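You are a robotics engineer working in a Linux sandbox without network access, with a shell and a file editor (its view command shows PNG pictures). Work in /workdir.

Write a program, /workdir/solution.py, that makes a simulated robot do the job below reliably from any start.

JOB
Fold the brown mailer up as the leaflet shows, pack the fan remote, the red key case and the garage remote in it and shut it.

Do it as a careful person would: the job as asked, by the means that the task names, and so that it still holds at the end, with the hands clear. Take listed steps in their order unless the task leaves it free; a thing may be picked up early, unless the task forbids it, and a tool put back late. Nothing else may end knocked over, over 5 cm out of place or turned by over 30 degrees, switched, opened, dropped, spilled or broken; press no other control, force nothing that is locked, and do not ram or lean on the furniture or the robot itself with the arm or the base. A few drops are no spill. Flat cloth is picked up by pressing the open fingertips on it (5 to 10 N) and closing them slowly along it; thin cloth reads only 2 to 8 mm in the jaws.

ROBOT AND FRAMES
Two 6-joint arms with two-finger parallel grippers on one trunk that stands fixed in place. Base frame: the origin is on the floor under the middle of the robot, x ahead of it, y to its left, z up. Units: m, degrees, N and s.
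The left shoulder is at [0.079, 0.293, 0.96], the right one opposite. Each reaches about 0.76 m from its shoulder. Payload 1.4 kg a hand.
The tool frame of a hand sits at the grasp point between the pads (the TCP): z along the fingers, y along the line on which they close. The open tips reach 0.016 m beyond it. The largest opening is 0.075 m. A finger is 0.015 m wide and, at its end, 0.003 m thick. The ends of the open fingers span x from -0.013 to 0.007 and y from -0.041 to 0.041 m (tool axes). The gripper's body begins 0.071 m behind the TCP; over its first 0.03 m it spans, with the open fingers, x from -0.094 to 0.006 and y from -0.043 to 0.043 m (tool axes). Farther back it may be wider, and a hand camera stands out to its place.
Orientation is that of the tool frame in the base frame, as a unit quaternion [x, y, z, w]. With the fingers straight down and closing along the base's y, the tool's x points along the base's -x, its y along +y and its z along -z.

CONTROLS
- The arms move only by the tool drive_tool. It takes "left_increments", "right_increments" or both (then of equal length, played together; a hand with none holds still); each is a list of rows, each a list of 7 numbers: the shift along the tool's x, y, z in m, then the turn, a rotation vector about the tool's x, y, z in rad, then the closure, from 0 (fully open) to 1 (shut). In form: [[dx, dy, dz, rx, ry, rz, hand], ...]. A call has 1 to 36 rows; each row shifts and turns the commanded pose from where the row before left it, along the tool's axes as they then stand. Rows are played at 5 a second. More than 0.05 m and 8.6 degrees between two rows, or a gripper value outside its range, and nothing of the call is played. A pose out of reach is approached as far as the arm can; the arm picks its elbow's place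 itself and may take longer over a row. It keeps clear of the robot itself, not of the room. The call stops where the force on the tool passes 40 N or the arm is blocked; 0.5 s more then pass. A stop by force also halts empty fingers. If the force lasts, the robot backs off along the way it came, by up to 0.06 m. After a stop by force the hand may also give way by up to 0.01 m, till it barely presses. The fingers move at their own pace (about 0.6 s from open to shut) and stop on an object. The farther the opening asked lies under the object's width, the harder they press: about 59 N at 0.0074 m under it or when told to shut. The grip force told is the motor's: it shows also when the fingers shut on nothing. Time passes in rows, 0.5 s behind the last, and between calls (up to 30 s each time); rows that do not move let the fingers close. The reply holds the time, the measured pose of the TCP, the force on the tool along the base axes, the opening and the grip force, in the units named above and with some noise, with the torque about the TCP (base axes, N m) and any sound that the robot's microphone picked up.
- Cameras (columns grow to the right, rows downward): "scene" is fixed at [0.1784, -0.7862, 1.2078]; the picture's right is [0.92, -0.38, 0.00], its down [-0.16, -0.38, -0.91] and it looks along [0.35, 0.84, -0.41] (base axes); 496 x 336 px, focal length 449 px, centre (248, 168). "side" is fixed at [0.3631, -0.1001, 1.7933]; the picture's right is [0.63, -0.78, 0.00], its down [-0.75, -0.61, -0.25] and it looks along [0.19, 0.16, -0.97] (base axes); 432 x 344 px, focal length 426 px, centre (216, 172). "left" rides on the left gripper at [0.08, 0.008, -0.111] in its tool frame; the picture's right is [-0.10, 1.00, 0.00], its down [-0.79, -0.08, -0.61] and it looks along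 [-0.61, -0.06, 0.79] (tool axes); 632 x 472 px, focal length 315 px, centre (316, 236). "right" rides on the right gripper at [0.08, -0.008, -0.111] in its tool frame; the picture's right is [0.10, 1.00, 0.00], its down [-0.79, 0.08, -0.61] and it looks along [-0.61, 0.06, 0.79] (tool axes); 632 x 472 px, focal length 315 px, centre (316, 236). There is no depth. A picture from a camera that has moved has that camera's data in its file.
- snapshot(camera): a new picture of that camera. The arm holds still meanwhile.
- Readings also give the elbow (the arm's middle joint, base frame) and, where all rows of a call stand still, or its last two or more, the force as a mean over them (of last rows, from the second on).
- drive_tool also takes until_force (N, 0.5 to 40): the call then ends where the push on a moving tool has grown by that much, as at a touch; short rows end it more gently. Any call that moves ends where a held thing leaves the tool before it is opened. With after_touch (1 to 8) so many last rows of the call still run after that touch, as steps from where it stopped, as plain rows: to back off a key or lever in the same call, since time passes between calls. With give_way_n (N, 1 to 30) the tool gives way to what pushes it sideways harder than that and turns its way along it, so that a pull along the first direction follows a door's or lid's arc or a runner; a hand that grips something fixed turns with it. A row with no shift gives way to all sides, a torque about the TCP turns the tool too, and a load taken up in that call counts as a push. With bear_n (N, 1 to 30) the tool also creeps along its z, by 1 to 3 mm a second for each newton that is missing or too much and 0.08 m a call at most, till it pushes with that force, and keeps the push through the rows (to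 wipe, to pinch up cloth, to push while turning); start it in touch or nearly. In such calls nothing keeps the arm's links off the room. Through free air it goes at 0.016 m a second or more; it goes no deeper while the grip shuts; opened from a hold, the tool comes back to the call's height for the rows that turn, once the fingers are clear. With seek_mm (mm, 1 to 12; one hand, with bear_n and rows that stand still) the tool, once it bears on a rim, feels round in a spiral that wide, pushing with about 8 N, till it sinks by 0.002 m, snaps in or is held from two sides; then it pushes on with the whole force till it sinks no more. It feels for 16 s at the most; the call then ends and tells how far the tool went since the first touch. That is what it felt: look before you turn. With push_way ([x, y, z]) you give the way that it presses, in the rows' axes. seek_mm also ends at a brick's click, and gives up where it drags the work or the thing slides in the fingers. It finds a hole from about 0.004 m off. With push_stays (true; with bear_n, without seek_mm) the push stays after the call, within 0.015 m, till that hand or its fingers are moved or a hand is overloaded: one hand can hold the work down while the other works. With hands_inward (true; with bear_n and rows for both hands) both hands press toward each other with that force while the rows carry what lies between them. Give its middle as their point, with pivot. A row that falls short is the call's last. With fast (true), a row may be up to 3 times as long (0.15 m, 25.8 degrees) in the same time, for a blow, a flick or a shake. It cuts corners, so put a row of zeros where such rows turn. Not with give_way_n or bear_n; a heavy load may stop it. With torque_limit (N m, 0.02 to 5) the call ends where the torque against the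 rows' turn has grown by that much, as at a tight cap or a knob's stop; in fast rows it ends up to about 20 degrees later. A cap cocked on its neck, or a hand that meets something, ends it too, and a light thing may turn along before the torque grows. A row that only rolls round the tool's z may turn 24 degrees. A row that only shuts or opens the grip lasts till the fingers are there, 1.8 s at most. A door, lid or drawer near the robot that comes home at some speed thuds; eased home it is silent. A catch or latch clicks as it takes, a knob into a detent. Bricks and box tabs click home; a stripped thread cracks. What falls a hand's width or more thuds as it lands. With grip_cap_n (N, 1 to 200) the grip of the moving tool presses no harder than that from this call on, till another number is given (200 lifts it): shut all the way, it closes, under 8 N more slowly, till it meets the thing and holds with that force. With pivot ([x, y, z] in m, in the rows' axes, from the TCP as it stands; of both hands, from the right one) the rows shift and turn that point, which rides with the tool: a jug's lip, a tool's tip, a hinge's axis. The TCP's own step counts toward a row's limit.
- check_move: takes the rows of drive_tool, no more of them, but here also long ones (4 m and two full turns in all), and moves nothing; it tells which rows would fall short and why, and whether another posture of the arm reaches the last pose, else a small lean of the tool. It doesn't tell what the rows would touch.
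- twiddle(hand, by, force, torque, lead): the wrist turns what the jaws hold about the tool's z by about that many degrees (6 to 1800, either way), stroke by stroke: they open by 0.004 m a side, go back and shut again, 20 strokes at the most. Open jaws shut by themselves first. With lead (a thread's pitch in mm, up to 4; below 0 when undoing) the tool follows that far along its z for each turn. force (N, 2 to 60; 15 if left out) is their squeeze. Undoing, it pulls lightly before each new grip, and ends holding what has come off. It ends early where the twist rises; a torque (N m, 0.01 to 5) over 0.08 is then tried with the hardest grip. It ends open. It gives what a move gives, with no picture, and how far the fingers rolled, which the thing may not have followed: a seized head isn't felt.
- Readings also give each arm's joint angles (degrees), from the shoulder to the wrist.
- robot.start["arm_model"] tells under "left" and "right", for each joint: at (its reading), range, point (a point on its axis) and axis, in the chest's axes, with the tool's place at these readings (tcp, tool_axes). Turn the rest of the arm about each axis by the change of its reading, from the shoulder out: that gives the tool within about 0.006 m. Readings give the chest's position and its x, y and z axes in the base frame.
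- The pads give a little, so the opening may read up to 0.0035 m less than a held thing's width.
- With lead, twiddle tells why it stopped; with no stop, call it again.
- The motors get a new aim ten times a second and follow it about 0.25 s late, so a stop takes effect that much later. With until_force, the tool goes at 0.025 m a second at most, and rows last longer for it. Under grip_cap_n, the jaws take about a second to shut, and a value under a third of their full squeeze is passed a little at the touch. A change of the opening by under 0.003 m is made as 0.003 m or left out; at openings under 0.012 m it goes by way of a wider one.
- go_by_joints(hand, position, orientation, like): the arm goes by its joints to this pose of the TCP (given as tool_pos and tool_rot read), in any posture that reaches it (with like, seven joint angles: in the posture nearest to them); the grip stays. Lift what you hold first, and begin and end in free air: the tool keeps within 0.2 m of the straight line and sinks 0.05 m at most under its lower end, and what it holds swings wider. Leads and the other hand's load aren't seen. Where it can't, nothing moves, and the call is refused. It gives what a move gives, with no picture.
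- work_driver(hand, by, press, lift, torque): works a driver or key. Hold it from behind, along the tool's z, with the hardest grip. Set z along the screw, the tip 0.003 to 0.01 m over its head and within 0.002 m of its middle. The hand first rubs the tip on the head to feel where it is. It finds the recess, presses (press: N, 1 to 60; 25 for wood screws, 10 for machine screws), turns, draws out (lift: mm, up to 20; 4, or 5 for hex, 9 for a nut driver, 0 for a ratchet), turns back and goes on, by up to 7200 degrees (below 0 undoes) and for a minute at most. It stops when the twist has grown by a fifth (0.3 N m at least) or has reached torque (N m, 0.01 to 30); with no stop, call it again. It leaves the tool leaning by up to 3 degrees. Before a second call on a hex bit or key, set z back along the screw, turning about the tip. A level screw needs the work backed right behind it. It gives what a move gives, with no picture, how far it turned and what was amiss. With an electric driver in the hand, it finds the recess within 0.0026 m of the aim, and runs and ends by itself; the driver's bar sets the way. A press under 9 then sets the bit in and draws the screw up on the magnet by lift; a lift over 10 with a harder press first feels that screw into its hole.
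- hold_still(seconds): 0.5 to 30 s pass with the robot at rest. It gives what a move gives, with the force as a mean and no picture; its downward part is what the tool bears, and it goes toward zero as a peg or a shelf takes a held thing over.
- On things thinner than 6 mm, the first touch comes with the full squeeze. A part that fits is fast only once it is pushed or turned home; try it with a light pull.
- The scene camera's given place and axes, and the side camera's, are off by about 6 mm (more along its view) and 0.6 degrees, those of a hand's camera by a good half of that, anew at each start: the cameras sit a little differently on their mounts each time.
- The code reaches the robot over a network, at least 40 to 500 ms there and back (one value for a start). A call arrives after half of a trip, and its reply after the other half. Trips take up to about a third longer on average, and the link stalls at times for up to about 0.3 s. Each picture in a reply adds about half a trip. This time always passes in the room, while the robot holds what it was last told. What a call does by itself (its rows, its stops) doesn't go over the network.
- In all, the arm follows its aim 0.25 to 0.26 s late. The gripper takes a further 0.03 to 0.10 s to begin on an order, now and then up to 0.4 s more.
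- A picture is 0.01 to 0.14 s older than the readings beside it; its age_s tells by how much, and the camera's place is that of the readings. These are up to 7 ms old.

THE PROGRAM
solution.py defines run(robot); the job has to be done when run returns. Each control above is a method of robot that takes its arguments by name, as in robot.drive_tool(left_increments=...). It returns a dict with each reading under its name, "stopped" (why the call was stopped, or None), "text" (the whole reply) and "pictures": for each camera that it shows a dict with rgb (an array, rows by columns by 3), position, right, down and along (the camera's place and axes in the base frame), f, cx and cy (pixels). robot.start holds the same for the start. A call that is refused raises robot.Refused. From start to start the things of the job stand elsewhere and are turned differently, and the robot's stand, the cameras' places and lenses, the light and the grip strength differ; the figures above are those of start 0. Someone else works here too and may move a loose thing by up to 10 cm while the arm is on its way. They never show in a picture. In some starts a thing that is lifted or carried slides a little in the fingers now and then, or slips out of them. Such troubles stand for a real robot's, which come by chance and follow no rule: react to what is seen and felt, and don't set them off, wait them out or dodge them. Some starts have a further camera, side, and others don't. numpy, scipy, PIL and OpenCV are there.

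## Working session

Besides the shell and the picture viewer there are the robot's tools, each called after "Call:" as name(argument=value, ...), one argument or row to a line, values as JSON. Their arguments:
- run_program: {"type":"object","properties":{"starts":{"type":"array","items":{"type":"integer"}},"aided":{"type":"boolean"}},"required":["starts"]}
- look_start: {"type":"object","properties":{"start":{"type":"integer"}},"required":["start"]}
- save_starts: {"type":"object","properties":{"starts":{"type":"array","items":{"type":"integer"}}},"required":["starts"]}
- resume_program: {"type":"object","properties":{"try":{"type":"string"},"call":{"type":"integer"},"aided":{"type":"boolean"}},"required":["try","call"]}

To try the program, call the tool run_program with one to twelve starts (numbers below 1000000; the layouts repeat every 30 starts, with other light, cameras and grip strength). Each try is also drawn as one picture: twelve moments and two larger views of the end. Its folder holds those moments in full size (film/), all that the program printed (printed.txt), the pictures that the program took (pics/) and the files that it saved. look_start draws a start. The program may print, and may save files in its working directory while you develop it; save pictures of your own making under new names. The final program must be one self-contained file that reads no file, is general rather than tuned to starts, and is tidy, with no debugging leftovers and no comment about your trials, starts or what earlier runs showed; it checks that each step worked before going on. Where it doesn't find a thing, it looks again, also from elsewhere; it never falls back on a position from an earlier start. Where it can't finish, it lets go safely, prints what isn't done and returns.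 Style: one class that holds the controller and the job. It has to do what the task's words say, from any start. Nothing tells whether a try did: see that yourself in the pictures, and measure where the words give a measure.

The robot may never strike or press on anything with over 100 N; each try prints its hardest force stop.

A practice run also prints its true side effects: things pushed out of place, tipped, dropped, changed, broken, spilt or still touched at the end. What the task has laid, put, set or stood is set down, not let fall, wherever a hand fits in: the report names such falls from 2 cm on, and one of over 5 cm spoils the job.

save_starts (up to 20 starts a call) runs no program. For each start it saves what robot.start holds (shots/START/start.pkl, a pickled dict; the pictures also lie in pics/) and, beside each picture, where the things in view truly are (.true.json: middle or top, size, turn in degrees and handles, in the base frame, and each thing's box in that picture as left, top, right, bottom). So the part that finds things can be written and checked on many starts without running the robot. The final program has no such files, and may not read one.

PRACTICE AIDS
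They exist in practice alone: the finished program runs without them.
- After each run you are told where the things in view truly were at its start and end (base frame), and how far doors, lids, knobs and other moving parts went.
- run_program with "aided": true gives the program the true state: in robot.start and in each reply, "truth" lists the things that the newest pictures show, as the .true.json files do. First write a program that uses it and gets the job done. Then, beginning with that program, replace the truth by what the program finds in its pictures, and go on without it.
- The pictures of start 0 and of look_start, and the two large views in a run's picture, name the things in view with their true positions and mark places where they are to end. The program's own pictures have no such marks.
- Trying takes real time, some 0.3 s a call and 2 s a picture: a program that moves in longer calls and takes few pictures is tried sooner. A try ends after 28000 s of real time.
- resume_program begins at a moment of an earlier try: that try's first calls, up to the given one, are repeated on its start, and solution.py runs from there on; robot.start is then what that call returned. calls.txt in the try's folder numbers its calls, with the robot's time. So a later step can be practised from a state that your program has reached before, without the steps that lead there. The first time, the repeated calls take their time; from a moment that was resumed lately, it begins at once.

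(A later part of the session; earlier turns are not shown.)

```bash
cd /workdir && cmp solution.py old/c15b/solution_run102.py && echo same; wc -l core.py see.py prep.py job.py solution.py; ls runs | tail -12
```

```text
same
   430 core.py
   351 see.py
   384 prep.py
   663 job.py
  1651 solution.py
  3479 total
103_start6
103_start9
104_start23
105_start23
106_start0
106_start12
106_start15
106_start23
106_start26
106_start27
106_start3
106_start30
```

```bash
cd /workdir && cat prep.py
```

```text
from see import *

WORKPLACE = frame(position=(390, 0, TABLE))
# Where the left hand goes to look, in the workplace's frame: x, y, z, heading, tilt, lean. The right one mirrors it.
OVERVIEW = (-131, 122, 186, -26, 37, 0)
VIEWPOINTS = [OVERVIEW, (-70, 230, 170, -45, 10, 0), (-110, 160, 190, -30, 45, 35), (-110, 110, 130, 30, 25, -35),
              (-110, 230, 75, 30, -15, -35), (30, 160, 75, -30, -15, 0), (-40, 180, 75, -115, -15, 35),
              (110, 110, 75, -115, 25, 0), (-40, 160, 75, -90, 45, -35), (-40, 230, 75, -90, 45, 35),
              (110, 230, 75, -60, 45, 35)]
LOOKOUTS = [(-50, 250, 190, 0, 0, 0), (20, 170, 190, 35, 0, 0), (-20, 380, 170, -30, 10, 0)]
# How far an arm may be off: its joints' zeros, its camera's place and axes, its foot's place and lean.
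ARM_SPREAD = np.array([2.3] * 6 + [3.0] * 3 + [0.35] * 3 + [15.0] * 3 + [1.0] * 2)
# How a hand may stand on a thing that it takes: its tilt, and its skew and lean.
PACKING_TILTS = (30, 37, 27)
ALL_TILTS = (30, 20, 40, 10, 48, 0, -10)
SLANTS = ((0, 0), (0, 10), (0, -10), (12, 10), (-12, -10), (12, -10), (-12, 10))


def footprint(pose, outlines):
    """The cells of the table's grid that these outlines cover."""
    cells = np.zeros(GRID.shape[:2], np.uint8)
    for outline in outlines:
        corners = apply(pose, np.c_[outline, np.zeros(len(outline))])
        cv2.fillPoly(cells, [np.rint((corners - GRID[0, 0])[:, 1::-1] / CELL).astype(np.int32)], 1)
    return cells > 0


def oblong(x0, x1, y0, y1):
    return [(x0, y0), (x1, y0), (x1, y1), (x0, y1)]


def clearance(cells):
    return CELL * cv2.distanceTransform(cells.astype(np.uint8), cv2.DIST_L2, 5)


def large_patches(cells):
    cells = cv2.morphologyEx(cells.astype(np.uint8), cv2.MORPH_OPEN, np.ones((4, 4)))
    _, parts, sizes, _ = cv2.connectedComponentsWithStats(cells)
    return (cells > 0) & (sizes[parts, cv2.CC_STAT_AREA] > 600)


class Prep(Eyes):
    # ---- getting to know the arms and the table -------------------------------------------------

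    def go_to_look(self, x, y, z, heading, tilt, lean):
        hands = {side: rz(side * heading) @ rx(side * lean) @ facing(0, tilt) for side in SIDES}
        with suppress(RuntimeError):
            self.travel({side: aim_in(WORKPLACE, (x, side * y, z), hands[side], OPEN, point=TIP) for side in SIDES})

    def sight(self, view, radius):
        """Where a camera truly is, by how it sees the flat blank, and that pose's covariance; None if it does not."""
        images, flat = [colours(view, 'mailer')], panel_poses(self.box, {})
        seeming = sweep_for_mailer([view], images, self.box, {}, (radius, range(-8, 9, 2), 9))
        start = self.box @ inverse(seeming) @ view.pose
        spread = [10, 10, 15, 1, 1, 1] if view.joints is None else [30, 30, 30, 5, 5, 5]
        x, covariance, found = fit(BLANK, [view], images, lambda x: [inverse(start @ nudge(x)) @ flat], spread,
                                   (28, 20, 14, 9, 6, 5, 5))
        self.tell(f'sight {found:.0f} {x}')
        return (start @ nudge(x), covariance) if found > 45 else None

    def fit_arm(self, side, sightings):
        """Set an arm's errors so that they explain where its camera was."""
        foot = frame(position=self.chain[side]['points'][0])
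        noise = np.diag([1.2] * 3 + [0.25] * 3) ** 2
        weights = [np.linalg.inv(np.linalg.cholesky(2 * covariance + noise)) for _, _, covariance in sightings]

        def misses(x):
            errors = x * ARM_SPREAD
            self.offset[side], self.lens[HAND[side]] = np.radians(errors[:6]), nudge(errors[6:12])
            self.mount[side] = foot @ nudge(np.r_[errors[12:], 0]) @ inverse(foot)
            gaps = [inverse(pose) @ self.true_pose(side, joints) @ self.holder[side] @ self.lens[HAND[side]]
                    for joints, pose, _ in sightings]
            return np.concatenate([x] + [weight @ np.r_[gap[:3, 3], np.degrees(rotvec(gap[:3, :3]))]
                                         for weight, gap in zip(weights, gaps)])

        result = misses(least_squares(misses, np.zeros(len(ARM_SPREAD)), loss='soft_l1', f_scale=2.0).x)
        self.aim[side] = self.aim[side]._replace(pose=self.true_pose(side, self.joints[side]))
        return np.sqrt(np.mean(result[len(ARM_SPREAD):] ** 2))

    def calibrate(self):
        """Find the blank and correct all cameras and both arms on it. Returns the pictures, or None if it failed."""
        self.go_to_look(*VIEWPOINTS[0])
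        views = [self.view(camera) for camera in self.fixed]
        self.box = self.find('mailer', views[-1:], frame(position=(430, 0, TABLE)), 280)[0]
        for camera, view in zip(self.fixed, views):
            sighting = self.sight(view, 45)
            if sighting is None:
                return None
            self.lens[camera] = self.lens[camera] @ inverse(view.pose) @ sighting[0]
        sightings, misfit, views = {side: [] for side in SIDES}, {}, []
        for index, viewpoint in enumerate(VIEWPOINTS):
            if index:
                self.go_to_look(*viewpoint)
            for side in SIDES:
                view = self.view(HAND[side])
                sighting = self.sight(view, 54 if len(sightings[side]) < 3 else 27)
                if sighting is not None:
                    views.append(view._replace(pose=sighting[0]))
                    sightings[side].append((view.joints, *sighting))
                    misfit[side] = self.fit_arm(side, sightings[side])
        self.tell(f'misfit {misfit}')
        return views if all(len(sightings[side]) >= 7 and misfit[side] < 1.6 for side in SIDES) else None

    def survey(self):
        """Calibrate, map the table and find the things."""
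        for camera, picture in self.robot.start['pictures'].items():
            self.balance(camera, picture['rgb'])
        for _ in range(3):
            earlier = self.calibrate()
            self.go_to_look(*LOOKOUTS[0])
            views = [self.view(camera) for camera in self.lens]
            if earlier and offset_between(self.box, self.find('mailer', views, self.box, 120)[0])[0] < 3:
                break
        else:
            raise RuntimeError('the mailer could not be made out')
        earlier += [self.view(camera, self.robot.start['pictures'][camera]) for camera in self.fixed]
        tints = [pixels(colours(view, 'mailer'), project(view, apply(inverse(view.pose), GRID)))
                 for view in views + earlier]
        votes = np.sum([(tint[..., 1] > 0.6) & (tint[..., 2] > -0.5) for tint in tints], 0)
        self.bare = large_patches(votes >= 3)
        corners = cv2.convexHull(cv2.findNonZero(self.bare.astype(np.uint8)))
        self.table = cv2.fillConvexPoly(np.zeros(votes.shape, np.uint8), corners, 1) > 0
        bulky = clearance(self.table & ~large_patches(votes > 0) & ~self.covered(self.box, [])) >= 35
        self.open_table = (clearance(self.table) > 10) & (clearance(~bulky) > 45)
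        for name in THINGS:
            self.seek(name, views + earlier[-len(self.fixed):])
        self.bare |= self.table & (clearance(~self.covered(self.box, THINGS)) < 16)
        self.open_table &= self.bare | large_patches(votes > 0)

    def seek(self, name, views=()):
        """Search the whole table for a thing, from one lookout after another."""
        views = list(views)
        for index, lookout in enumerate(LOOKOUTS):
            if index or not views:
                self.go_to_look(*lookout)
                views += [self.view(camera) for camera in self.lens]
            pose, found = self.find(name, views, frame(position=(480, 0, TABLE)), 500)
            self.tell(f'seek {name} {pose[:2, 3]} {found:.0f}')
            if found > (13 * len(views), 9.5 * len(views), 25)[index]:
                self.things[name] = pose
                return
        raise RuntimeError(f'the {name} was not found')

    def review(self, *guesses):
        """Look at the mailer with all cameras; if it is not near its last place, search for it from the lookouts."""
        box, angles = self.box, self.angles
        for lookout in (OVERVIEW, *LOOKOUTS):
            self.go_to_look(*lookout)
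            if self.look(*guesses, sweep=NEARBY if lookout == OVERVIEW else ANYWHERE) > 120:
                return
            self.box, self.angles = box, angles
        raise RuntimeError('the mailer was lost from sight')

    def under(self, name):
        """The cells under a thing."""
        length, width = THINGS[name]
        return footprint(self.things[name], [oblong(-length / 2, length / 2, -width / 2, width / 2)])

    def covered(self, box, names):
        """The cells under the mailer, were it at `box`, and under these things."""
        cells = np.zeros(GRID.shape[:2], bool)
        for pose, (_, _, _, outline) in zip(panel_poses(box, self.angles), PANELS.values()):
            cells |= footprint(pose, [outline])
        for name in names:
            cells |= self.under(name)
        return cells

    # ---- moving the things ----------------------------------------------------------------------

    def mailer_rim(self):
        return placed(panel_poses(self.box, self.angles), BLANK.panel, BLANK.points)

    def grips(self, name, tilts, slants=((0, 0),)):
        """The ways to take a thing that are within reach, the plainest first: side, thing's pose, hand's axes."""
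        pose, obstacle = self.things[name], self.mailer_rim()
        near = LEFT if pose[1, 3] > self.box[1, 3] else RIGHT
        for skew, lean in slants:
            for side in (near, -near):
                ends = sorted((pose, pose @ frame(rz(180))), key=lambda end: abs(heading_of(end) + 25 * side))
                for end in ends:
                    for tilt in tilts:
                        hand = rz(skew) @ rx(lean) @ facing(0, tilt)
                        if self.within_reach(side, self.way_to(end, hand), obstacle):
                            yield side, end, hand

    @staticmethod
    def way_to(pose, hand, width=68.0):
        """The aims by which a hand comes to a thing at this pose."""
        grip = aim_in(pose, (0, 0, 5 + 14 * abs(hand[2, 1])), hand, width)
        return [raised(backed(grip, 30), 35), backed(grip, 30), grip]

    def locate(self, name):
        """Look for a thing where it was last, and then everywhere."""
        last = frame(self.things[name][:3, :3], (*self.things[name][:2, 3], TABLE))
        pose, found = self.find(name, self.views_of(last[:3, 3]), last, 120)
        if found < 22:
            return self.seek(name)
        self.things[name] = pose
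        self.tell(f'locate {name} {pose[:2, 3]} {found:.0f}', name)

    def pick(self, name, side, pose, hand):
        """Go to a thing, look whether it still lies there, and lift it a little."""
        way = self.way_to(pose, hand)
        self.travel({side: [raised(way[0], 45), way[0]]}, grip_cap_n=200)
        self.things[name], found = self.find(name, [self.view(HAND[side])], pose, 27)
        distance, angle = offset_between(pose, self.things[name])
        angle = (angle + 90) % 180 - 90
        self.tell(f'hover {name} {found:.0f} {distance:.1f} {angle:.1f}', name)
        if found < 11 or distance > 20 or abs(angle) > 14:
            raise RuntimeError(f'the {name} is not where it was')
        way = self.way_to(frame(pose[:3, :3] @ rz(angle), self.things[name][:3, 3]), hand)
        self.move({side: way[1:]}, step=12)
        self.settle(side)
        self.grip([side], 25, THINGS[name][1] - 6, THINGS[name][1] + 6, f'the {name}')
        self.taken_from[side] = self.aim[side]
        self.carry(side, [raised(self.aim[side], 26)], 12)

    def carry(self, side, aims, step=25.0):
        """Move what a hand holds, as long as it holds it."""
        for aim in aims:
            self.move({side: aim}, step)
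            if self.read_width(side) < 30:
                self.taken_from.pop(side)
                raise RuntimeError('a thing slipped out of the fingers')

    def set_down(self, side, aim):
        """Lower what the hand holds to the aim, let go and back off."""
        self.carry(side, [raised(aim, 18)], 12)
        self.settle(side)
        opened = aim._replace(width=self.read_width(side) + 5.5)
        self.move({side: [aim, aim._replace(force=-3 * UP)]}, step=5)
        self.move({side: [opened] * 3})
        self.taken_from.pop(side)
        self.move({side: [backed(opened, 25), raised(backed(opened, 40), 70)]}, step=10)

    def spots(self, name, side, blocked):
        """Free places for a thing that suit this hand, the handiest first."""
        foot = self.chain[side]['points'][0]
        others = self.covered(self.box, set(self.things) - {name})
        room = clearance((clearance(self.bare) > 8) & ~blocked & (clearance(~others) > 15))
        places = GRID[::2, ::2][room[::2, ::2] > 28]
        reach, way = (np.linalg.norm((places - point)[:, :2], axis=1) for point in (foot, self.things[name][:3, 3]))
        near_edge = np.maximum(0, 75 - on_map(clearance(self.table), places))
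        outlying = np.maximum(0, np.abs(places[:, 1]) - 330)
        costs = np.abs(reach - 420) + 0.4 * way + 3 * near_edge + 1.5 * outlying
        for place in places[np.argsort(costs)]:
            outward = np.degrees(np.arctan2(*(place - foot)[1::-1]))
            for swing in (0, 30, -30):
                pose = frame(rz(outward + swing), place)
                if on_map(room, apply(pose, [(-26, 0, 0), (26, 0, 0)])).min() > 28:
                    yield pose
                    break

    def put_aside(self, name):
        """Move a thing to a free place, if possible one from which it can be packed."""
        blocked = self.room_needed() < 14
        for side, pose, hand in islice(self.grips(name, ALL_TILTS, SLANTS), 6):
            spots = [spot for spot in islice(self.spots(name, side, blocked), 0, 240, 6)
                     if self.within_reach(side, self.way_to(spot, hand))]
            if spots:
                break
        else:
            return self.draw_near(name)
        packing = facing(0, PACKING_TILTS[0])
        spot = next((spot for spot in spots if self.within_reach(side, self.way_to(spot, packing))), spots[0])
        self.tell(f'aside {name} {HAND[side]} {pose[:2, 3]} {heading_of(pose):.0f} -> {spot[:2, 3]} {heading_of(spot):.0f}')
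        self.pick(name, side, pose, hand)
        aim = self.way_to(spot, hand, 0)[2]
        self.carry(side, [raised(aim, 26)])
        self.set_down(side, aim)
        self.things[name] = spot

    def fingertips(self, side, point, force=(0, 0, 0)):
        """The aim that puts a hand's shut fingertips on a point, coming from its shoulder."""
        reach = point - self.chain[side]['points'][0]
        tilt = np.interp(np.linalg.norm(reach[:2]), [200, 300, 400, 620, 700], [-10, 15, 15, 42, 52])
        return aim_in(np.eye(4), point, facing(np.degrees(np.arctan2(reach[1], reach[0])), tilt), 0, force)

    def hover_over(self, strokes):
        self.travel({side: [raised(self.fingertips(side, points[0]), height) for height in (90, 20)]
                     for side, points in strokes.items()}, grip_cap_n=200)

    def slide_along(self, strokes):
        """Press each hand's fingertips on its first point and slide what lies there through the other points."""
        paths = {}
        for side, points in strokes.items():
            pushes = [(points[0], 0 * UP), (points[0], -7 * UP)]
                force = 4.5 * (b - a) / max(4, np.linalg.norm(b - a)) - 7 * UP
                pushes += [(a + 0.1 * (b - a), force), (b, force)]
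            pushes += [pushes[-1], (points[-1], 0 * UP), (points[-1] + 50 * UP, 0 * UP)]
            paths[side] = [self.fingertips(side, *push) for push in pushes]
        self.move(paths, step=9)

    def draw_near(self, name):
        """Slide a thing that no grip reaches over free table toward where its nearer arm works best."""
        pose = self.things[name]
        side, place = LEFT if pose[1, 3] > 0 else RIGHT, pose[:3, 3]
        room = clearance(self.bare & ~self.covered(self.box, set(self.things) - {name}))

        def merit(way):
            reach = np.linalg.norm((place + way - self.chain[side]['points'][0])[:2])
            return np.minimum(on_map(room, place + np.outer((0.4, 0.7, 1), way)), 50).sum() - abs(reach - 420)

        way = max((rz(angle) @ (80, 0, 0) for angle in range(0, 360, 15)), key=merit)
        start = apply(pose, (14 * np.sign(way @ pose[:3, 0]), 0, 14))
        self.hover_over({side: [start]})
        self.slide_along({side: [start, start + way]})
        self.things[name] = frame(position=way) @ pose

    def park(self):
        """Bring both hands up and out of the way."""
        ways = {side: [raised(self.aim[side], max(0, 130 - self.where(side)[2])),
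                       aim_in(WORKPLACE, (-60, side * 230, 170), facing(-45 * side, 10), OPEN)] for side in SIDES}
        with suppress(RuntimeError):
            self.travel(ways, grip_cap_n=200)

    def retreat(self):
        """After a mishap: put back what a hand carries, let go of the card and back off."""
        for side in SIDES:
            self.take_over(side)
            with suppress(RuntimeError):
                if side in self.taken_from:
                    here, back = self.aim[side]._replace(width=0), self.taken_from[side]
                    lifted, over_mailer = here.pose[2, 3] - back.pose[2, 3], np.abs(self.where(side)[:2]).max() < 130
                    height = max(lifted, 85 if over_mailer else 26)
                    self.carry(side, [raised(here, height - lifted), raised(back, height)])
                    self.set_down(side, back)
            with suppress(RuntimeError):
                opened = self.aim[side]._replace(width=min(OPEN, self.read_width(side) + 16))
                self.move({side: [opened] * 3 + [backed(opened, 35 * (self.where(side)[2] < 100))]}, step=12)

    # ---- bringing the blank to where the hands can fold it --------------------------------------

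    def choose_site(self):
        """Square in front of the robot: the floor on the table, the lid clear of what stands behind it.

        The front wall's edge lies well on the table or well beyond it, so that a finger can get at it.
        Nearer to the robot than the brink, a press on the mailer's front would tip it off the table.
        """
        strip, x = np.abs(GRID[0, :, 1] + 15) < 70, GRID[:, 0, 0]
        edge = x[self.table[:, strip].all(1).argmax()]
        far = x[((self.bare[:, strip].mean(1) < 0.7) & (x > 600)).argmax()]
        feet = {side: self.chain[side]['points'][0] for side in SIDES}
        self.handy = 406 + 0.7 * np.mean([(apply(self.mount[side], foot) - foot)[0] for side, foot in feet.items()])

        def cost(middle):
            overhang, crowding = max(0, edge + 70 - middle), max(0, middle + 288 - far)
            return abs(middle - self.handy) + 9 * overhang + 3 * crowding + 2 * max(0, 24 - abs(middle - 120 - edge))

        best = min(self.handy + np.arange(-20, 22, 2), key=cost)
        self.tell(f'edge {edge} far {far} best {best:.0f} handy {self.handy:.0f}')
        self.site, self.brink = frame(position=(best, -15, TABLE)), min(edge + 61, best - 9)

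    def room_needed(self):
        """Each cell's distance from where the mailer will pass on the way to its site and the fingers will work."""
        angle = heading_of(self.box)
        way = [frame(rz(angle), position) for position in np.linspace(self.box[:3, 3], self.site[:3, 3], 12)]
        way += [self.site @ frame(rz(turned)) for turned in np.linspace(angle, 0, 25)]
        fingers = [oblong(-55, 35, -280, 280), oblong(70, 175, -230, 0), oblong(-175, 0, -140, 0)]
        if ('outer', LEFT) in self.locked:
            fingers = [oblong(-120, 110, -150, 150)]
        return clearance(~np.any([footprint(self.site, fingers)] + [self.covered(box, []) for box in way], 0))

    def in_the_way(self):
        room = self.room_needed()
        return [name for name in THINGS if name not in self.packed and room[self.under(name)].min(initial=99) < 9]

    def drag(self):
        """Press two fingertips on the blank, slide it to its site and turn it as far as one stroke goes."""
        turned = np.clip(-1.2 * heading_of(self.box), -50, 50)
        middle = apply(self.box, (25, 0, 0))
        stops = [self.box, frame(self.box[:3, :3], self.site[:3, 3])]
        stops += [stops[1] @ frame(rz(angle)) for angle in np.linspace(0, turned, 2 + int(abs(turned) / 10))[1:]]
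        strokes = {}
        for side in SIDES:
            spot = apply(inverse(self.box), middle + rz(-turned / 2) @ (0, side * 125, 2))
            if self.angles['back'] > 8:
                spot = np.array([10, side * 135, 2])
            strokes[side] = [apply(stop, spot) for stop in stops]
        self.hover_over(strokes)
        self.confirm()
        self.slide_along(strokes)
        self.box = stops[1] @ frame(rz(0.6 * turned))
```

```bash
cd /workdir && sed -n 1,340p job.py
```

```text
from prep import *

# Where the jaws' root meets a wall that lies deep between the fingers (tool axes).
CARRIAGE = np.array([5.0, 0.0, -62.0])
ROLL = ('outer', 'top', 'inner')
EARS = ('front ear', 'back ear')
LID_UPRIGHT = folded({'back': 90})['lid']
# Ways to pinch a flat panel, tried in turn: the hand's tilt, its push (N), the jaws' bite and their squeeze (N).
PINCHES = [(-2.5, 20, 3.5, 11), (-2.5, 22, 1, 9), (-2.5, 21, 1, 6), (-4, 20, 3.5, 11), (-1, 23, 1, 9),
           (-2.5, 22, 1, 7)]


def inner_wall(side, *bends):
    """Where an inner wall is when the three creases of its side are bent so."""
    return folded({(name, side): bend for name, bend in zip(ROLL, bends)})['inner', side]


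class Job(Prep):
    def __init__(self, robot):
        super().__init__(robot)
        self.taken_from, self.packed, self.filled = {}, {}, np.zeros(FLOOR.shape[:2], bool)
        self.tries, self.attempt, self.outcomes = Counter(), 0, []
        self.brace_angle, self.seated = 93.5, set()

    # ---- holding the mailer ---------------------------------------------------------------------

    def hold_floor(self, side, x=0.0, y=25.0, hand=facing(0, 30), press=20.0, width=50.0):
        """Press the mailer's floor on the table with the open fingers."""
        def aim(height, force=0.0):
            return self.at((x, side * y, height), hand, width, -force * UP)

        self.travel({side: aim(130)}, grip_cap_n=200)
        self.confirm()
        self.move({side: aim(15)})
        self.move({side: [aim(1), aim(2, press)]}, step=6)

    def withdraw(self, side, by=90.0):
        self.move({side: [raised(self.aim[side], 0), raised(self.aim[side], by)]})

    def hold_wall(self, side):
        """Grip a finished side wall and press it on the table."""
        def aim(height, width, press=0.0):
            return self.at((-4, side * 89.7, height), facing(0, 51), width, -press * UP, point=TIP)

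        beside = self.at((-30, side * 170, 130), facing(0, 45), 40, point=TIP)
        self.travel({side: [beside, aim(100, 40)]}, grip_cap_n=200)
        self.confirm()
        self.move({side: aim(46, 40)}, step=12)
        self.settle(side)
        self.grip([side], 22, 6, 16, 'the side wall')
        self.move({side: aim(46, 0, 8)})

    def let_go(self, side):
        aim = raised(self.aim[side], 0)
        self.move({side: [aim] + [aim._replace(width=34)] * 3 + [raised(aim._replace(width=34), 65)]}, step=12)
        self.travel({side: self.at((-30, side * 200, 130), facing(0, 45), 40, point=TIP)})

    def shift(self):
        """Take the mailer by its front wall and slide it back to its site."""
        def aim(box, side, width):
            angle = self.angles['front']
            tip = apply(folded({'front': angle})['front'], (-98, side * 26, CARD / 2))
            return aim_in(box, tip, ry(angle - 90) @ facing(-90 * side, 27), width, point=TIP)

        side = next((side for side in (RIGHT, LEFT) if self.within_reach(side, [aim(self.box, side, 30)])), RIGHT)
        start, end = aim(self.box, side, 30), aim(self.site, side, 0)
        self.travel({side: [raised(backed(start, 45), 50), backed(start, 45)]}, grip_cap_n=200)
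        self.confirm()
        self.move({side: start}, step=10)
        self.settle(side)
        self.grip([side], 25, 1, 8, 'the front wall')
        self.move({side: end}, step=8, swing=3)
        self.settle(side)
        self.move({side: [end._replace(width=30)] * 3 + [backed(end._replace(width=30), 50)]}, step=12)
        self.box = self.site

    # ---- folding --------------------------------------------------------------------------------

    def pinch_up(self, side, hand, crease, outward, length, angle, end, ahead=18):
        """Take a panel between its crease and its edge and tip it up about the crease."""
        crease, outward = np.array([*crease, 0.0]), np.array([*outward, 0.0])
        axis, finger = np.cross(outward, UP), -np.sign(hand[:, 1] @ outward)
        tilt, press, bite, squeeze = PINCHES[self.attempt % len(PINCHES)]
        tilt = max(tilt, angle - ahead)
        span = length * np.cos(np.radians(angle - tilt))
        wide, snug = OPEN if tilt < 0 else span + 11, span - bite

        def inner(inside, height, tilt, width, force=0.0):
            return self.at(crease - inside * outward + height * UP, turn(axis, tilt) @ hand, width, -force * UP, finger)

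        def landed(width, height, force=0.0):
            aim = inner(8 - (wide - width) / 2 if tilt < 0 else 5, height + 2, tilt, width, force)
            return aim._replace(point=aim.point - [0, finger * 14 * (tilt < 0), 0])

        self.travel({side: [raised(backed(landed(wide, 7), 30), 55), backed(landed(wide, 7), 30)]}, grip_cap_n=200)
        self.confirm()
        self.move({side: landed(wide, 7)}, step=12)
        self.settle(side)
        self.move({side: [landed(wide, -1), landed(wide, 0.5, press)]}, step=4)
        self.move({side: [landed(width, 0.5, press) for width in (*np.linspace(wide, snug, 4)[1:], snug, snug)]})
        self.move({side: [landed(snug, 0.5, press)._replace(width=span - 18)] * 4}, grip_cap_n=squeeze)
        width = self.read_width(side)
        inside = (crease - self.where(side, inner(0, 0, tilt, width).point)) @ outward
        self.move({side: [inner(inside, 2, t, width, press)._replace(width=span - 18) for t in (tilt, end)]}, swing=3)
        self.wait(3)
        self.peek(f'pinch w {width:.1f} inside {inside:.1f} -> {self.read_width(side):.1f}')
        rest, opened = max(tilt, 0.65 * (end - 12)), min(OPEN, width + 12)
        self.move({side: inner(inside, 2, rest, width, press / 2)._replace(width=span - 18)}, swing=3)
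        self.move({side: [inner(inside, 2, rest, width, 4)._replace(width=opened)] * 3}, grip_cap_n=200)
        self.move({side: inner(inside, 2, rest, width)._replace(width=opened)})

    def back_off(self, side):
        self.move({side: [backed(self.aim[side], 35), raised(backed(self.aim[side], 35), 35)]})

    def lift_back(self):
        """Tip the back wall up by its right ear; the blank is held down while the fingers leave its slits."""
        angle, self.outcomes = self.angles['back'], [{'back': 18}]
        self.pinch_up(RIGHT, facing(90), (59, -115), (1, 0), 60, angle, np.clip(angle + 36, 28, 52), ahead=6)
        self.look(*self.outcomes)
        self.hold_floor(LEFT, 25, 55, facing(-90, 35), 14, 40)
        self.move({RIGHT: moved(self.aim[RIGHT], self.box[:3, :3] @ (0, -60, 8))}, step=12)
        self.back_off(RIGHT)
        self.withdraw(LEFT)

    def raise_back(self):
        """Slip the lower finger under the wing and the lid, and swing them up with it."""
        def aim(angle, force=0.0):
            along, tilt, dip, width = (np.interp(angle, [24, 60, 100], values)
                                       for values in ((178, 156, 138), (105, 85, 68), (15, 10, 2), (72, 50, 30)))
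            pose, hand = folded({'back': angle})['lid'], ry(98 - angle) @ facing(90, tilt) @ rx(dip)
            return self.at(apply(pose, (along, -64, -1.5)), hand, width, force * pose[:3, 2], -1)

        def under(out):
            hand = ry(78) @ facing(90, 105) @ rx(15)
            return self.at((186 - out / 4, -out, 16), hand, 72, finger=-1)

        start, self.outcomes = self.angles['back'], [{'back': 58}]
        self.travel({RIGHT: raised(under(170), 90)})
        self.hold_floor(LEFT, -38, 50, facing(-45, 42), 16, 40)
        self.move({RIGHT: under(170)})
        self.settle(RIGHT)
        self.move({RIGHT: [under(85)] + [aim(angle, angle / 32) for angle in np.linspace(start, 118, 14)]}, step=14)
        self.wait(7)
        self.peek('back')
        easing = [aim(angle, max(0, angle - 65) / 16) for angle in np.linspace(110, 50, 7)]
        self.move({RIGHT: easing + [backed(aim(48), 100)]})
        self.withdraw(RIGHT, 60)
        self.withdraw(LEFT)

    def lift_front(self):
        """Tip the front wall up far enough for a finger to get under it."""
        angle, self.outcomes = self.angles['front'], [{'front': 18}]
        tilt, end = (0, 30) if angle < 5 else (25, 40)
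        self.pinch_up(RIGHT, facing(90, tilt), (-59, -50), (-1, 0), 63, angle, end)
        self.back_off(RIGHT)

    def raise_front(self):
        """Hook a finger under the front wall's edge and, once the wall has passed it, push on its outer face."""
        def aim(angle, force=0.0):
            hand, pose = ry(-np.interp(angle, [70, 110], [20, 0])) @ facing(90, 30), folded({'front': angle})['front']
            normal, way = pose[:3, 2], hand @ UP
            way = way - max(0.0, way @ normal) * (normal - pose[:3, 0])
            tip = apply(pose, (-122, -66, CARD / 2)) - CARD * normal + 13 * way / np.linalg.norm(way)
            return self.at(tip, hand, OPEN, force * normal, 1)

        first, self.outcomes = self.angles['front'], [{'front': 62}]
        start = aim(first)._replace(pose=frame(position=self.box[:3, :3] @ (-15, 0, 0)) @ aim(first).pose)
        self.travel({RIGHT: raised(start, 60)})
        self.hold_floor(LEFT, 10, 35, facing(-90, 35))
        self.move({RIGHT: start})
        self.move({RIGHT: [aim(angle, angle / 20) for angle in np.linspace(first, 114, 16)]}, step=12)
        self.wait(6)
        self.peek('front')
        self.move({RIGHT: [aim(angle, max(0, angle - 70) / 8) for angle in np.linspace(114, 50, 8)]}, step=12)
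        self.withdraw(RIGHT)
        self.withdraw(LEFT)

    def fold_ears(self, side):
        """Push the ears of one side round with the shut fingers."""
        hand, ears = facing(-90 * side, 52), [(ear, side) for ear in EARS if self.angles[ear, side] < 80]
        self.outcomes = [dict.fromkeys(ears, 86), dict.fromkeys(ears, 40)]
        self.travel({side: self.at((-30, side * 220, 130), facing(-60 * side, 40))})
        self.hold_floor(-side)
        for ear in ears:
            wall = PANELS[ear][0]
            way, end = (1, 159 + 2 * side) if wall == 'back' else (-1, 157 + 6 * side)

            def aim(angle, force=0.0):
                pose = folded({wall: self.angles[wall], ear: angle})[ear]
                return self.at(apply(pose, (way * 87, side * 128, -4)), hand, 0, force * pose[:3, 2], point=TIP)

            start = self.at((way * 112, side * 128, 26), hand, point=TIP)
            self.move({side: [raised(backed(start, 60), 50), backed(start, 60), start]})
            self.move({side: [aim(angle, angle / 60) for angle in np.linspace(0, end, 11)]}, step=12)
            self.wait(5)
            self.peek('ear')
            self.move({side: [aim(130, 1.2), aim(105, 0.4), aim(80), backed(aim(80), 60)]})
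        self.withdraw(-side, 120)

    def lift_side(self, side):
        """Tip an inner wall up far enough for the fingers to get under it."""
        angle, self.outcomes = sum(self.angles[name, side] for name in ROLL), [{('inner', side): 18}]
        self.pinch_up(side, facing(0, 23), (-12, side * 163.2), (0, side), 60, angle, 41)
        self.back_off(side)

    def raise_side(self, side):
        """Get under a side's lifted edge with the shut fingers and swing the side up."""
        hand, (outer, top, inner) = rx(-48 * side) @ facing(0, 20), (self.angles[name, side] for name in ROLL)

        def aim(angle, push=0.0, off=0.0):
            pose = inner_wall(side, angle, top, inner + 6 + angle / 9)
            tip = apply(pose, (0, side * np.interp(angle, [45, 90], [205, 192]), -1.5 - off))
            return self.at(np.maximum(tip, (-99, -300, 10)), hand, 0, push * pose[:3, 2], -side)

        self.outcomes = [{('outer', side): 54, ('inner', side): inner + 3}]
        start, under = (self.at((0, side * out, 10), hand, finger=-side) for out in (238, 213))
        self.travel({side: raised(start, 100)})
        self.hold_floor(-side)
        self.move({side: start})
        self.settle(side)
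        swing = [aim(angle, min(1.6, angle / 20)) for angle in np.linspace(outer + 4, 101, 13)]
        self.move({side: [under] + swing}, step=9)
        self.wait(5)
        self.peek('side')
        self.move({side: [aim(80, 0.8), aim(65), aim(48), aim(45, 0, 15), backed(aim(45, 0, 15), 30)]})
        self.withdraw(-side, 120)

    def brace(self):
        """Stand the front and back walls upright and leave the left hand holding both by their left ears.

        It grips the back ear and lays its fingers down on the front ear, while the right hand holds the front wall.
        """
        def wall(angle, width=0.0, press=0.0):
            tip = apply(folded({'front': angle})['front'], (-95, -42, CARD / 2))
            return self.at(tip, ry(angle - 90) @ facing(90, 27), width, -press * UP, point=TIP)

        def ear(angle, bend, width=0.0, press=0.0):
            name = 'back ear', LEFT
            move = folded({'back': angle, name: bend})[name] @ inverse(folded({'back': upright, name: 90})[name])
            aim = self.at(apply(move, (31, 90, 31)), move[:3, :3] @ facing(0, 55), width, -press * UP, point=TIP)
            return aim._replace(point=np.array([5.0, 0.0, -28.0]))

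        front, back, bend = (self.angles[name] for name in ('front', 'back', ('back ear', LEFT)))
        upright = self.brace_angle
        starts = {LEFT: ear(back, bend, 30), RIGHT: wall(front, 30)}
        ways = {side: [raised(backed(aim, 45), 50), backed(aim, 45)] for side, aim in starts.items()}
        self.travel(ways, grip_cap_n=200)
        self.confirm()
        self.move(starts, step=10)
        for side in SIDES:
            self.settle(side)
        self.grip(SIDES, 25, 1, 6, 'the front wall or the back ear')
        shares, askew = np.linspace(0, 1, 8), 85.5 if self.attempt % 3 == 2 else 88.5
        self.move({RIGHT: [wall(front + t * (88 - front), 0, 4 + 6 * t) for t in shares]}, step=6, swing=4)
        swing = [ear(back + t * (upright - 2 - back), bend + t * (askew - bend), 0, 2 * t) for t in shares]
        self.move({LEFT: swing}, step=6, swing=4)
        self.move({LEFT: ear(upright - 1, askew, 0, 16)})
        away = [moved(wall(88, 30), (0, -out, up)) for out, up in ((0, 0), (0, 0), (22, 20), (60, 48), (110, 100))]
        self.move({RIGHT: [wall(88)] + away})
        self.travel({RIGHT: self.at((20, -215, 190), facing(85, 30), OPEN, point=TIP)})
        self.angles['back ear', LEFT] = askew
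        self.look({'front': 88, 'back': 88}, {'front': 60, 'back': 88})
        front, back = self.angles['front'], self.angles['back'] + self.angles['lid'] / 2
        correction = np.clip(0.4 * (88 - back), -2.5, 2.5) if front > 75 else -2.5
        self.brace_angle = np.clip(upright + correction, 88, 100)
        if front < 82 - self.attempt or abs(back - 87.7) > 3.7 + self.attempt / 2:
            self.unbrace()
            raise RuntimeError('the front and back walls do not stand upright')

    def unbrace(self):
        opened = raised(self.aim[LEFT], 1)._replace(width=24)
        away = [raised(backed(opened, 20), 15), raised(backed(opened, 40), 70)]
        self.move({LEFT: [raised(self.aim[LEFT], 0)] + [opened] * 4 + away}, step=12)

    def roll(self, side):
        """Roll an inner wall over its ears with one finger, while the other holds the outer wall up."""
        def aim(outer, top, inner, share=1.0, off=0.0):
            pose, total = inner_wall(side, outer, top, inner), outer + top + inner
            tip = apply(pose, (27, side * np.interp(total, [120, 255], [191, 210]), -1.5 - off))
            lean = np.interp(total, [120, 150, 180, 210, 240, 260], [55, 50, 32, 16, 4, -3])
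            width = (94.7 - side * tip[1]) / np.cos(np.radians(lean)) + np.interp(total, [120, 170], [30, 0])
            force = share * np.array([0, -2 * side, -np.interp(total, [90, 140], [0, 3])])
            hand = rx(-lean * side) @ facing(0, 44)
            return self.at(tip, hand, np.interp(total, [95, 125], [34, width]), force, -side)

        def cupped(outer, push=0.0, off=0.0):
            pose, hand = folded({('outer', side): outer})['outer', side], rx(-min(55, 115 - outer) * side)
            tip = apply(pose, (27, side * 143, -1.5 - off))
            return self.at(tip, hand @ facing(0, 44), OPEN, push * pose[:3, 2], side)

        outer, top, inner = (self.angles[name, side] for name in ROLL)
        if top + inner < 85:
            outside = aim(outer, top, inner, 0, 14)
            way = [aim(angle, top, inner + 5, 0.6) for angle in np.linspace(outer, 90, 5)]
        else:
            outside = cupped(outer, 0, 10)
            way = [cupped(angle, angle / 30) for angle in np.linspace(outer, 90, 6)]
        self.move({side: [raised(backed(outside, 55), 10), outside]}, grip_cap_n=15)
        self.move({side: way}, step=12)
        curl = [aim(90, *bends) for bends in np.linspace((top + 5, inner + 8), (85, 82), 18)]
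        self.move({side: curl}, step=8, swing=5)

    def latch(self, side):
        """Squeeze a rolled wall upright, guide it loosely and press its tabs into their slots with the jaws' root."""
        def astride(height, width, press=0.0, lean=0.0):
            return self.at((-29, side * (89 + lean / 3), height), rx(-lean * side) @ facing(0, 45), width,
                           (0, -side * press / 7, -press), point=CARRIAGE)

        clicks = self.clicks
        for gap in (9.9, 11.0, 9.4):
            self.move({side: [astride(72, self.read_width(side) + 4, 3, -6)] * 2}, swing=4)
            self.move({side: [astride(72, 0, 6, -8)] * 8}, grip_cap_n=45)
            self.peek(f'squeezed {self.hands(side)}')
            if not 7 < self.read_width(side) < 20:
                break
            self.move({side: [astride(72, 0, 2, -2), astride(72, 15, 2, -2), astride(69, 15, 3)]}, swing=5)
            self.move({side: [astride(69, gap, 3)] * 4})
            most = 35
            for press, width in ((16, gap), (23, gap), (30, gap), (35, gap), (30, 14), (30, 0), (30, 14), (35, 10.3)):
                press = min(press, most)
                self.move({side: [astride(67, self.aim[side].width, press)] + [astride(67, width, press)] * 6})
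                self.peek(f'press {press} {self.hands(side)}')
                if self.clicks > clicks:
                    break
                if np.linalg.norm(self.reading[HAND[side] + '_force']) > 31:
                    most = press
            if self.clicks > clicks:
                self.move({side: [astride(66, 18, min(press, 28), 4)] * 8})
                break
        away = [backed(astride(102, OPEN, lean=10), 40), backed(astride(142, OPEN, lean=25), 60)]
        self.move({side: [astride(72, self.read_width(side))] + [astride(76, OPEN)] * 4 + away})

    def roll_side(self, side):
        """Finish a side wall, while the other hand holds the mailer."""
        self.outcomes = self.rolled(side)
        self.seated.discard(side)
        if side == RIGHT:
            self.brace()
        self.travel({side: self.at((-20, side * 210, 170), rx(-40 * side) @ facing(0, 35), 50)})
        if side == LEFT:
```

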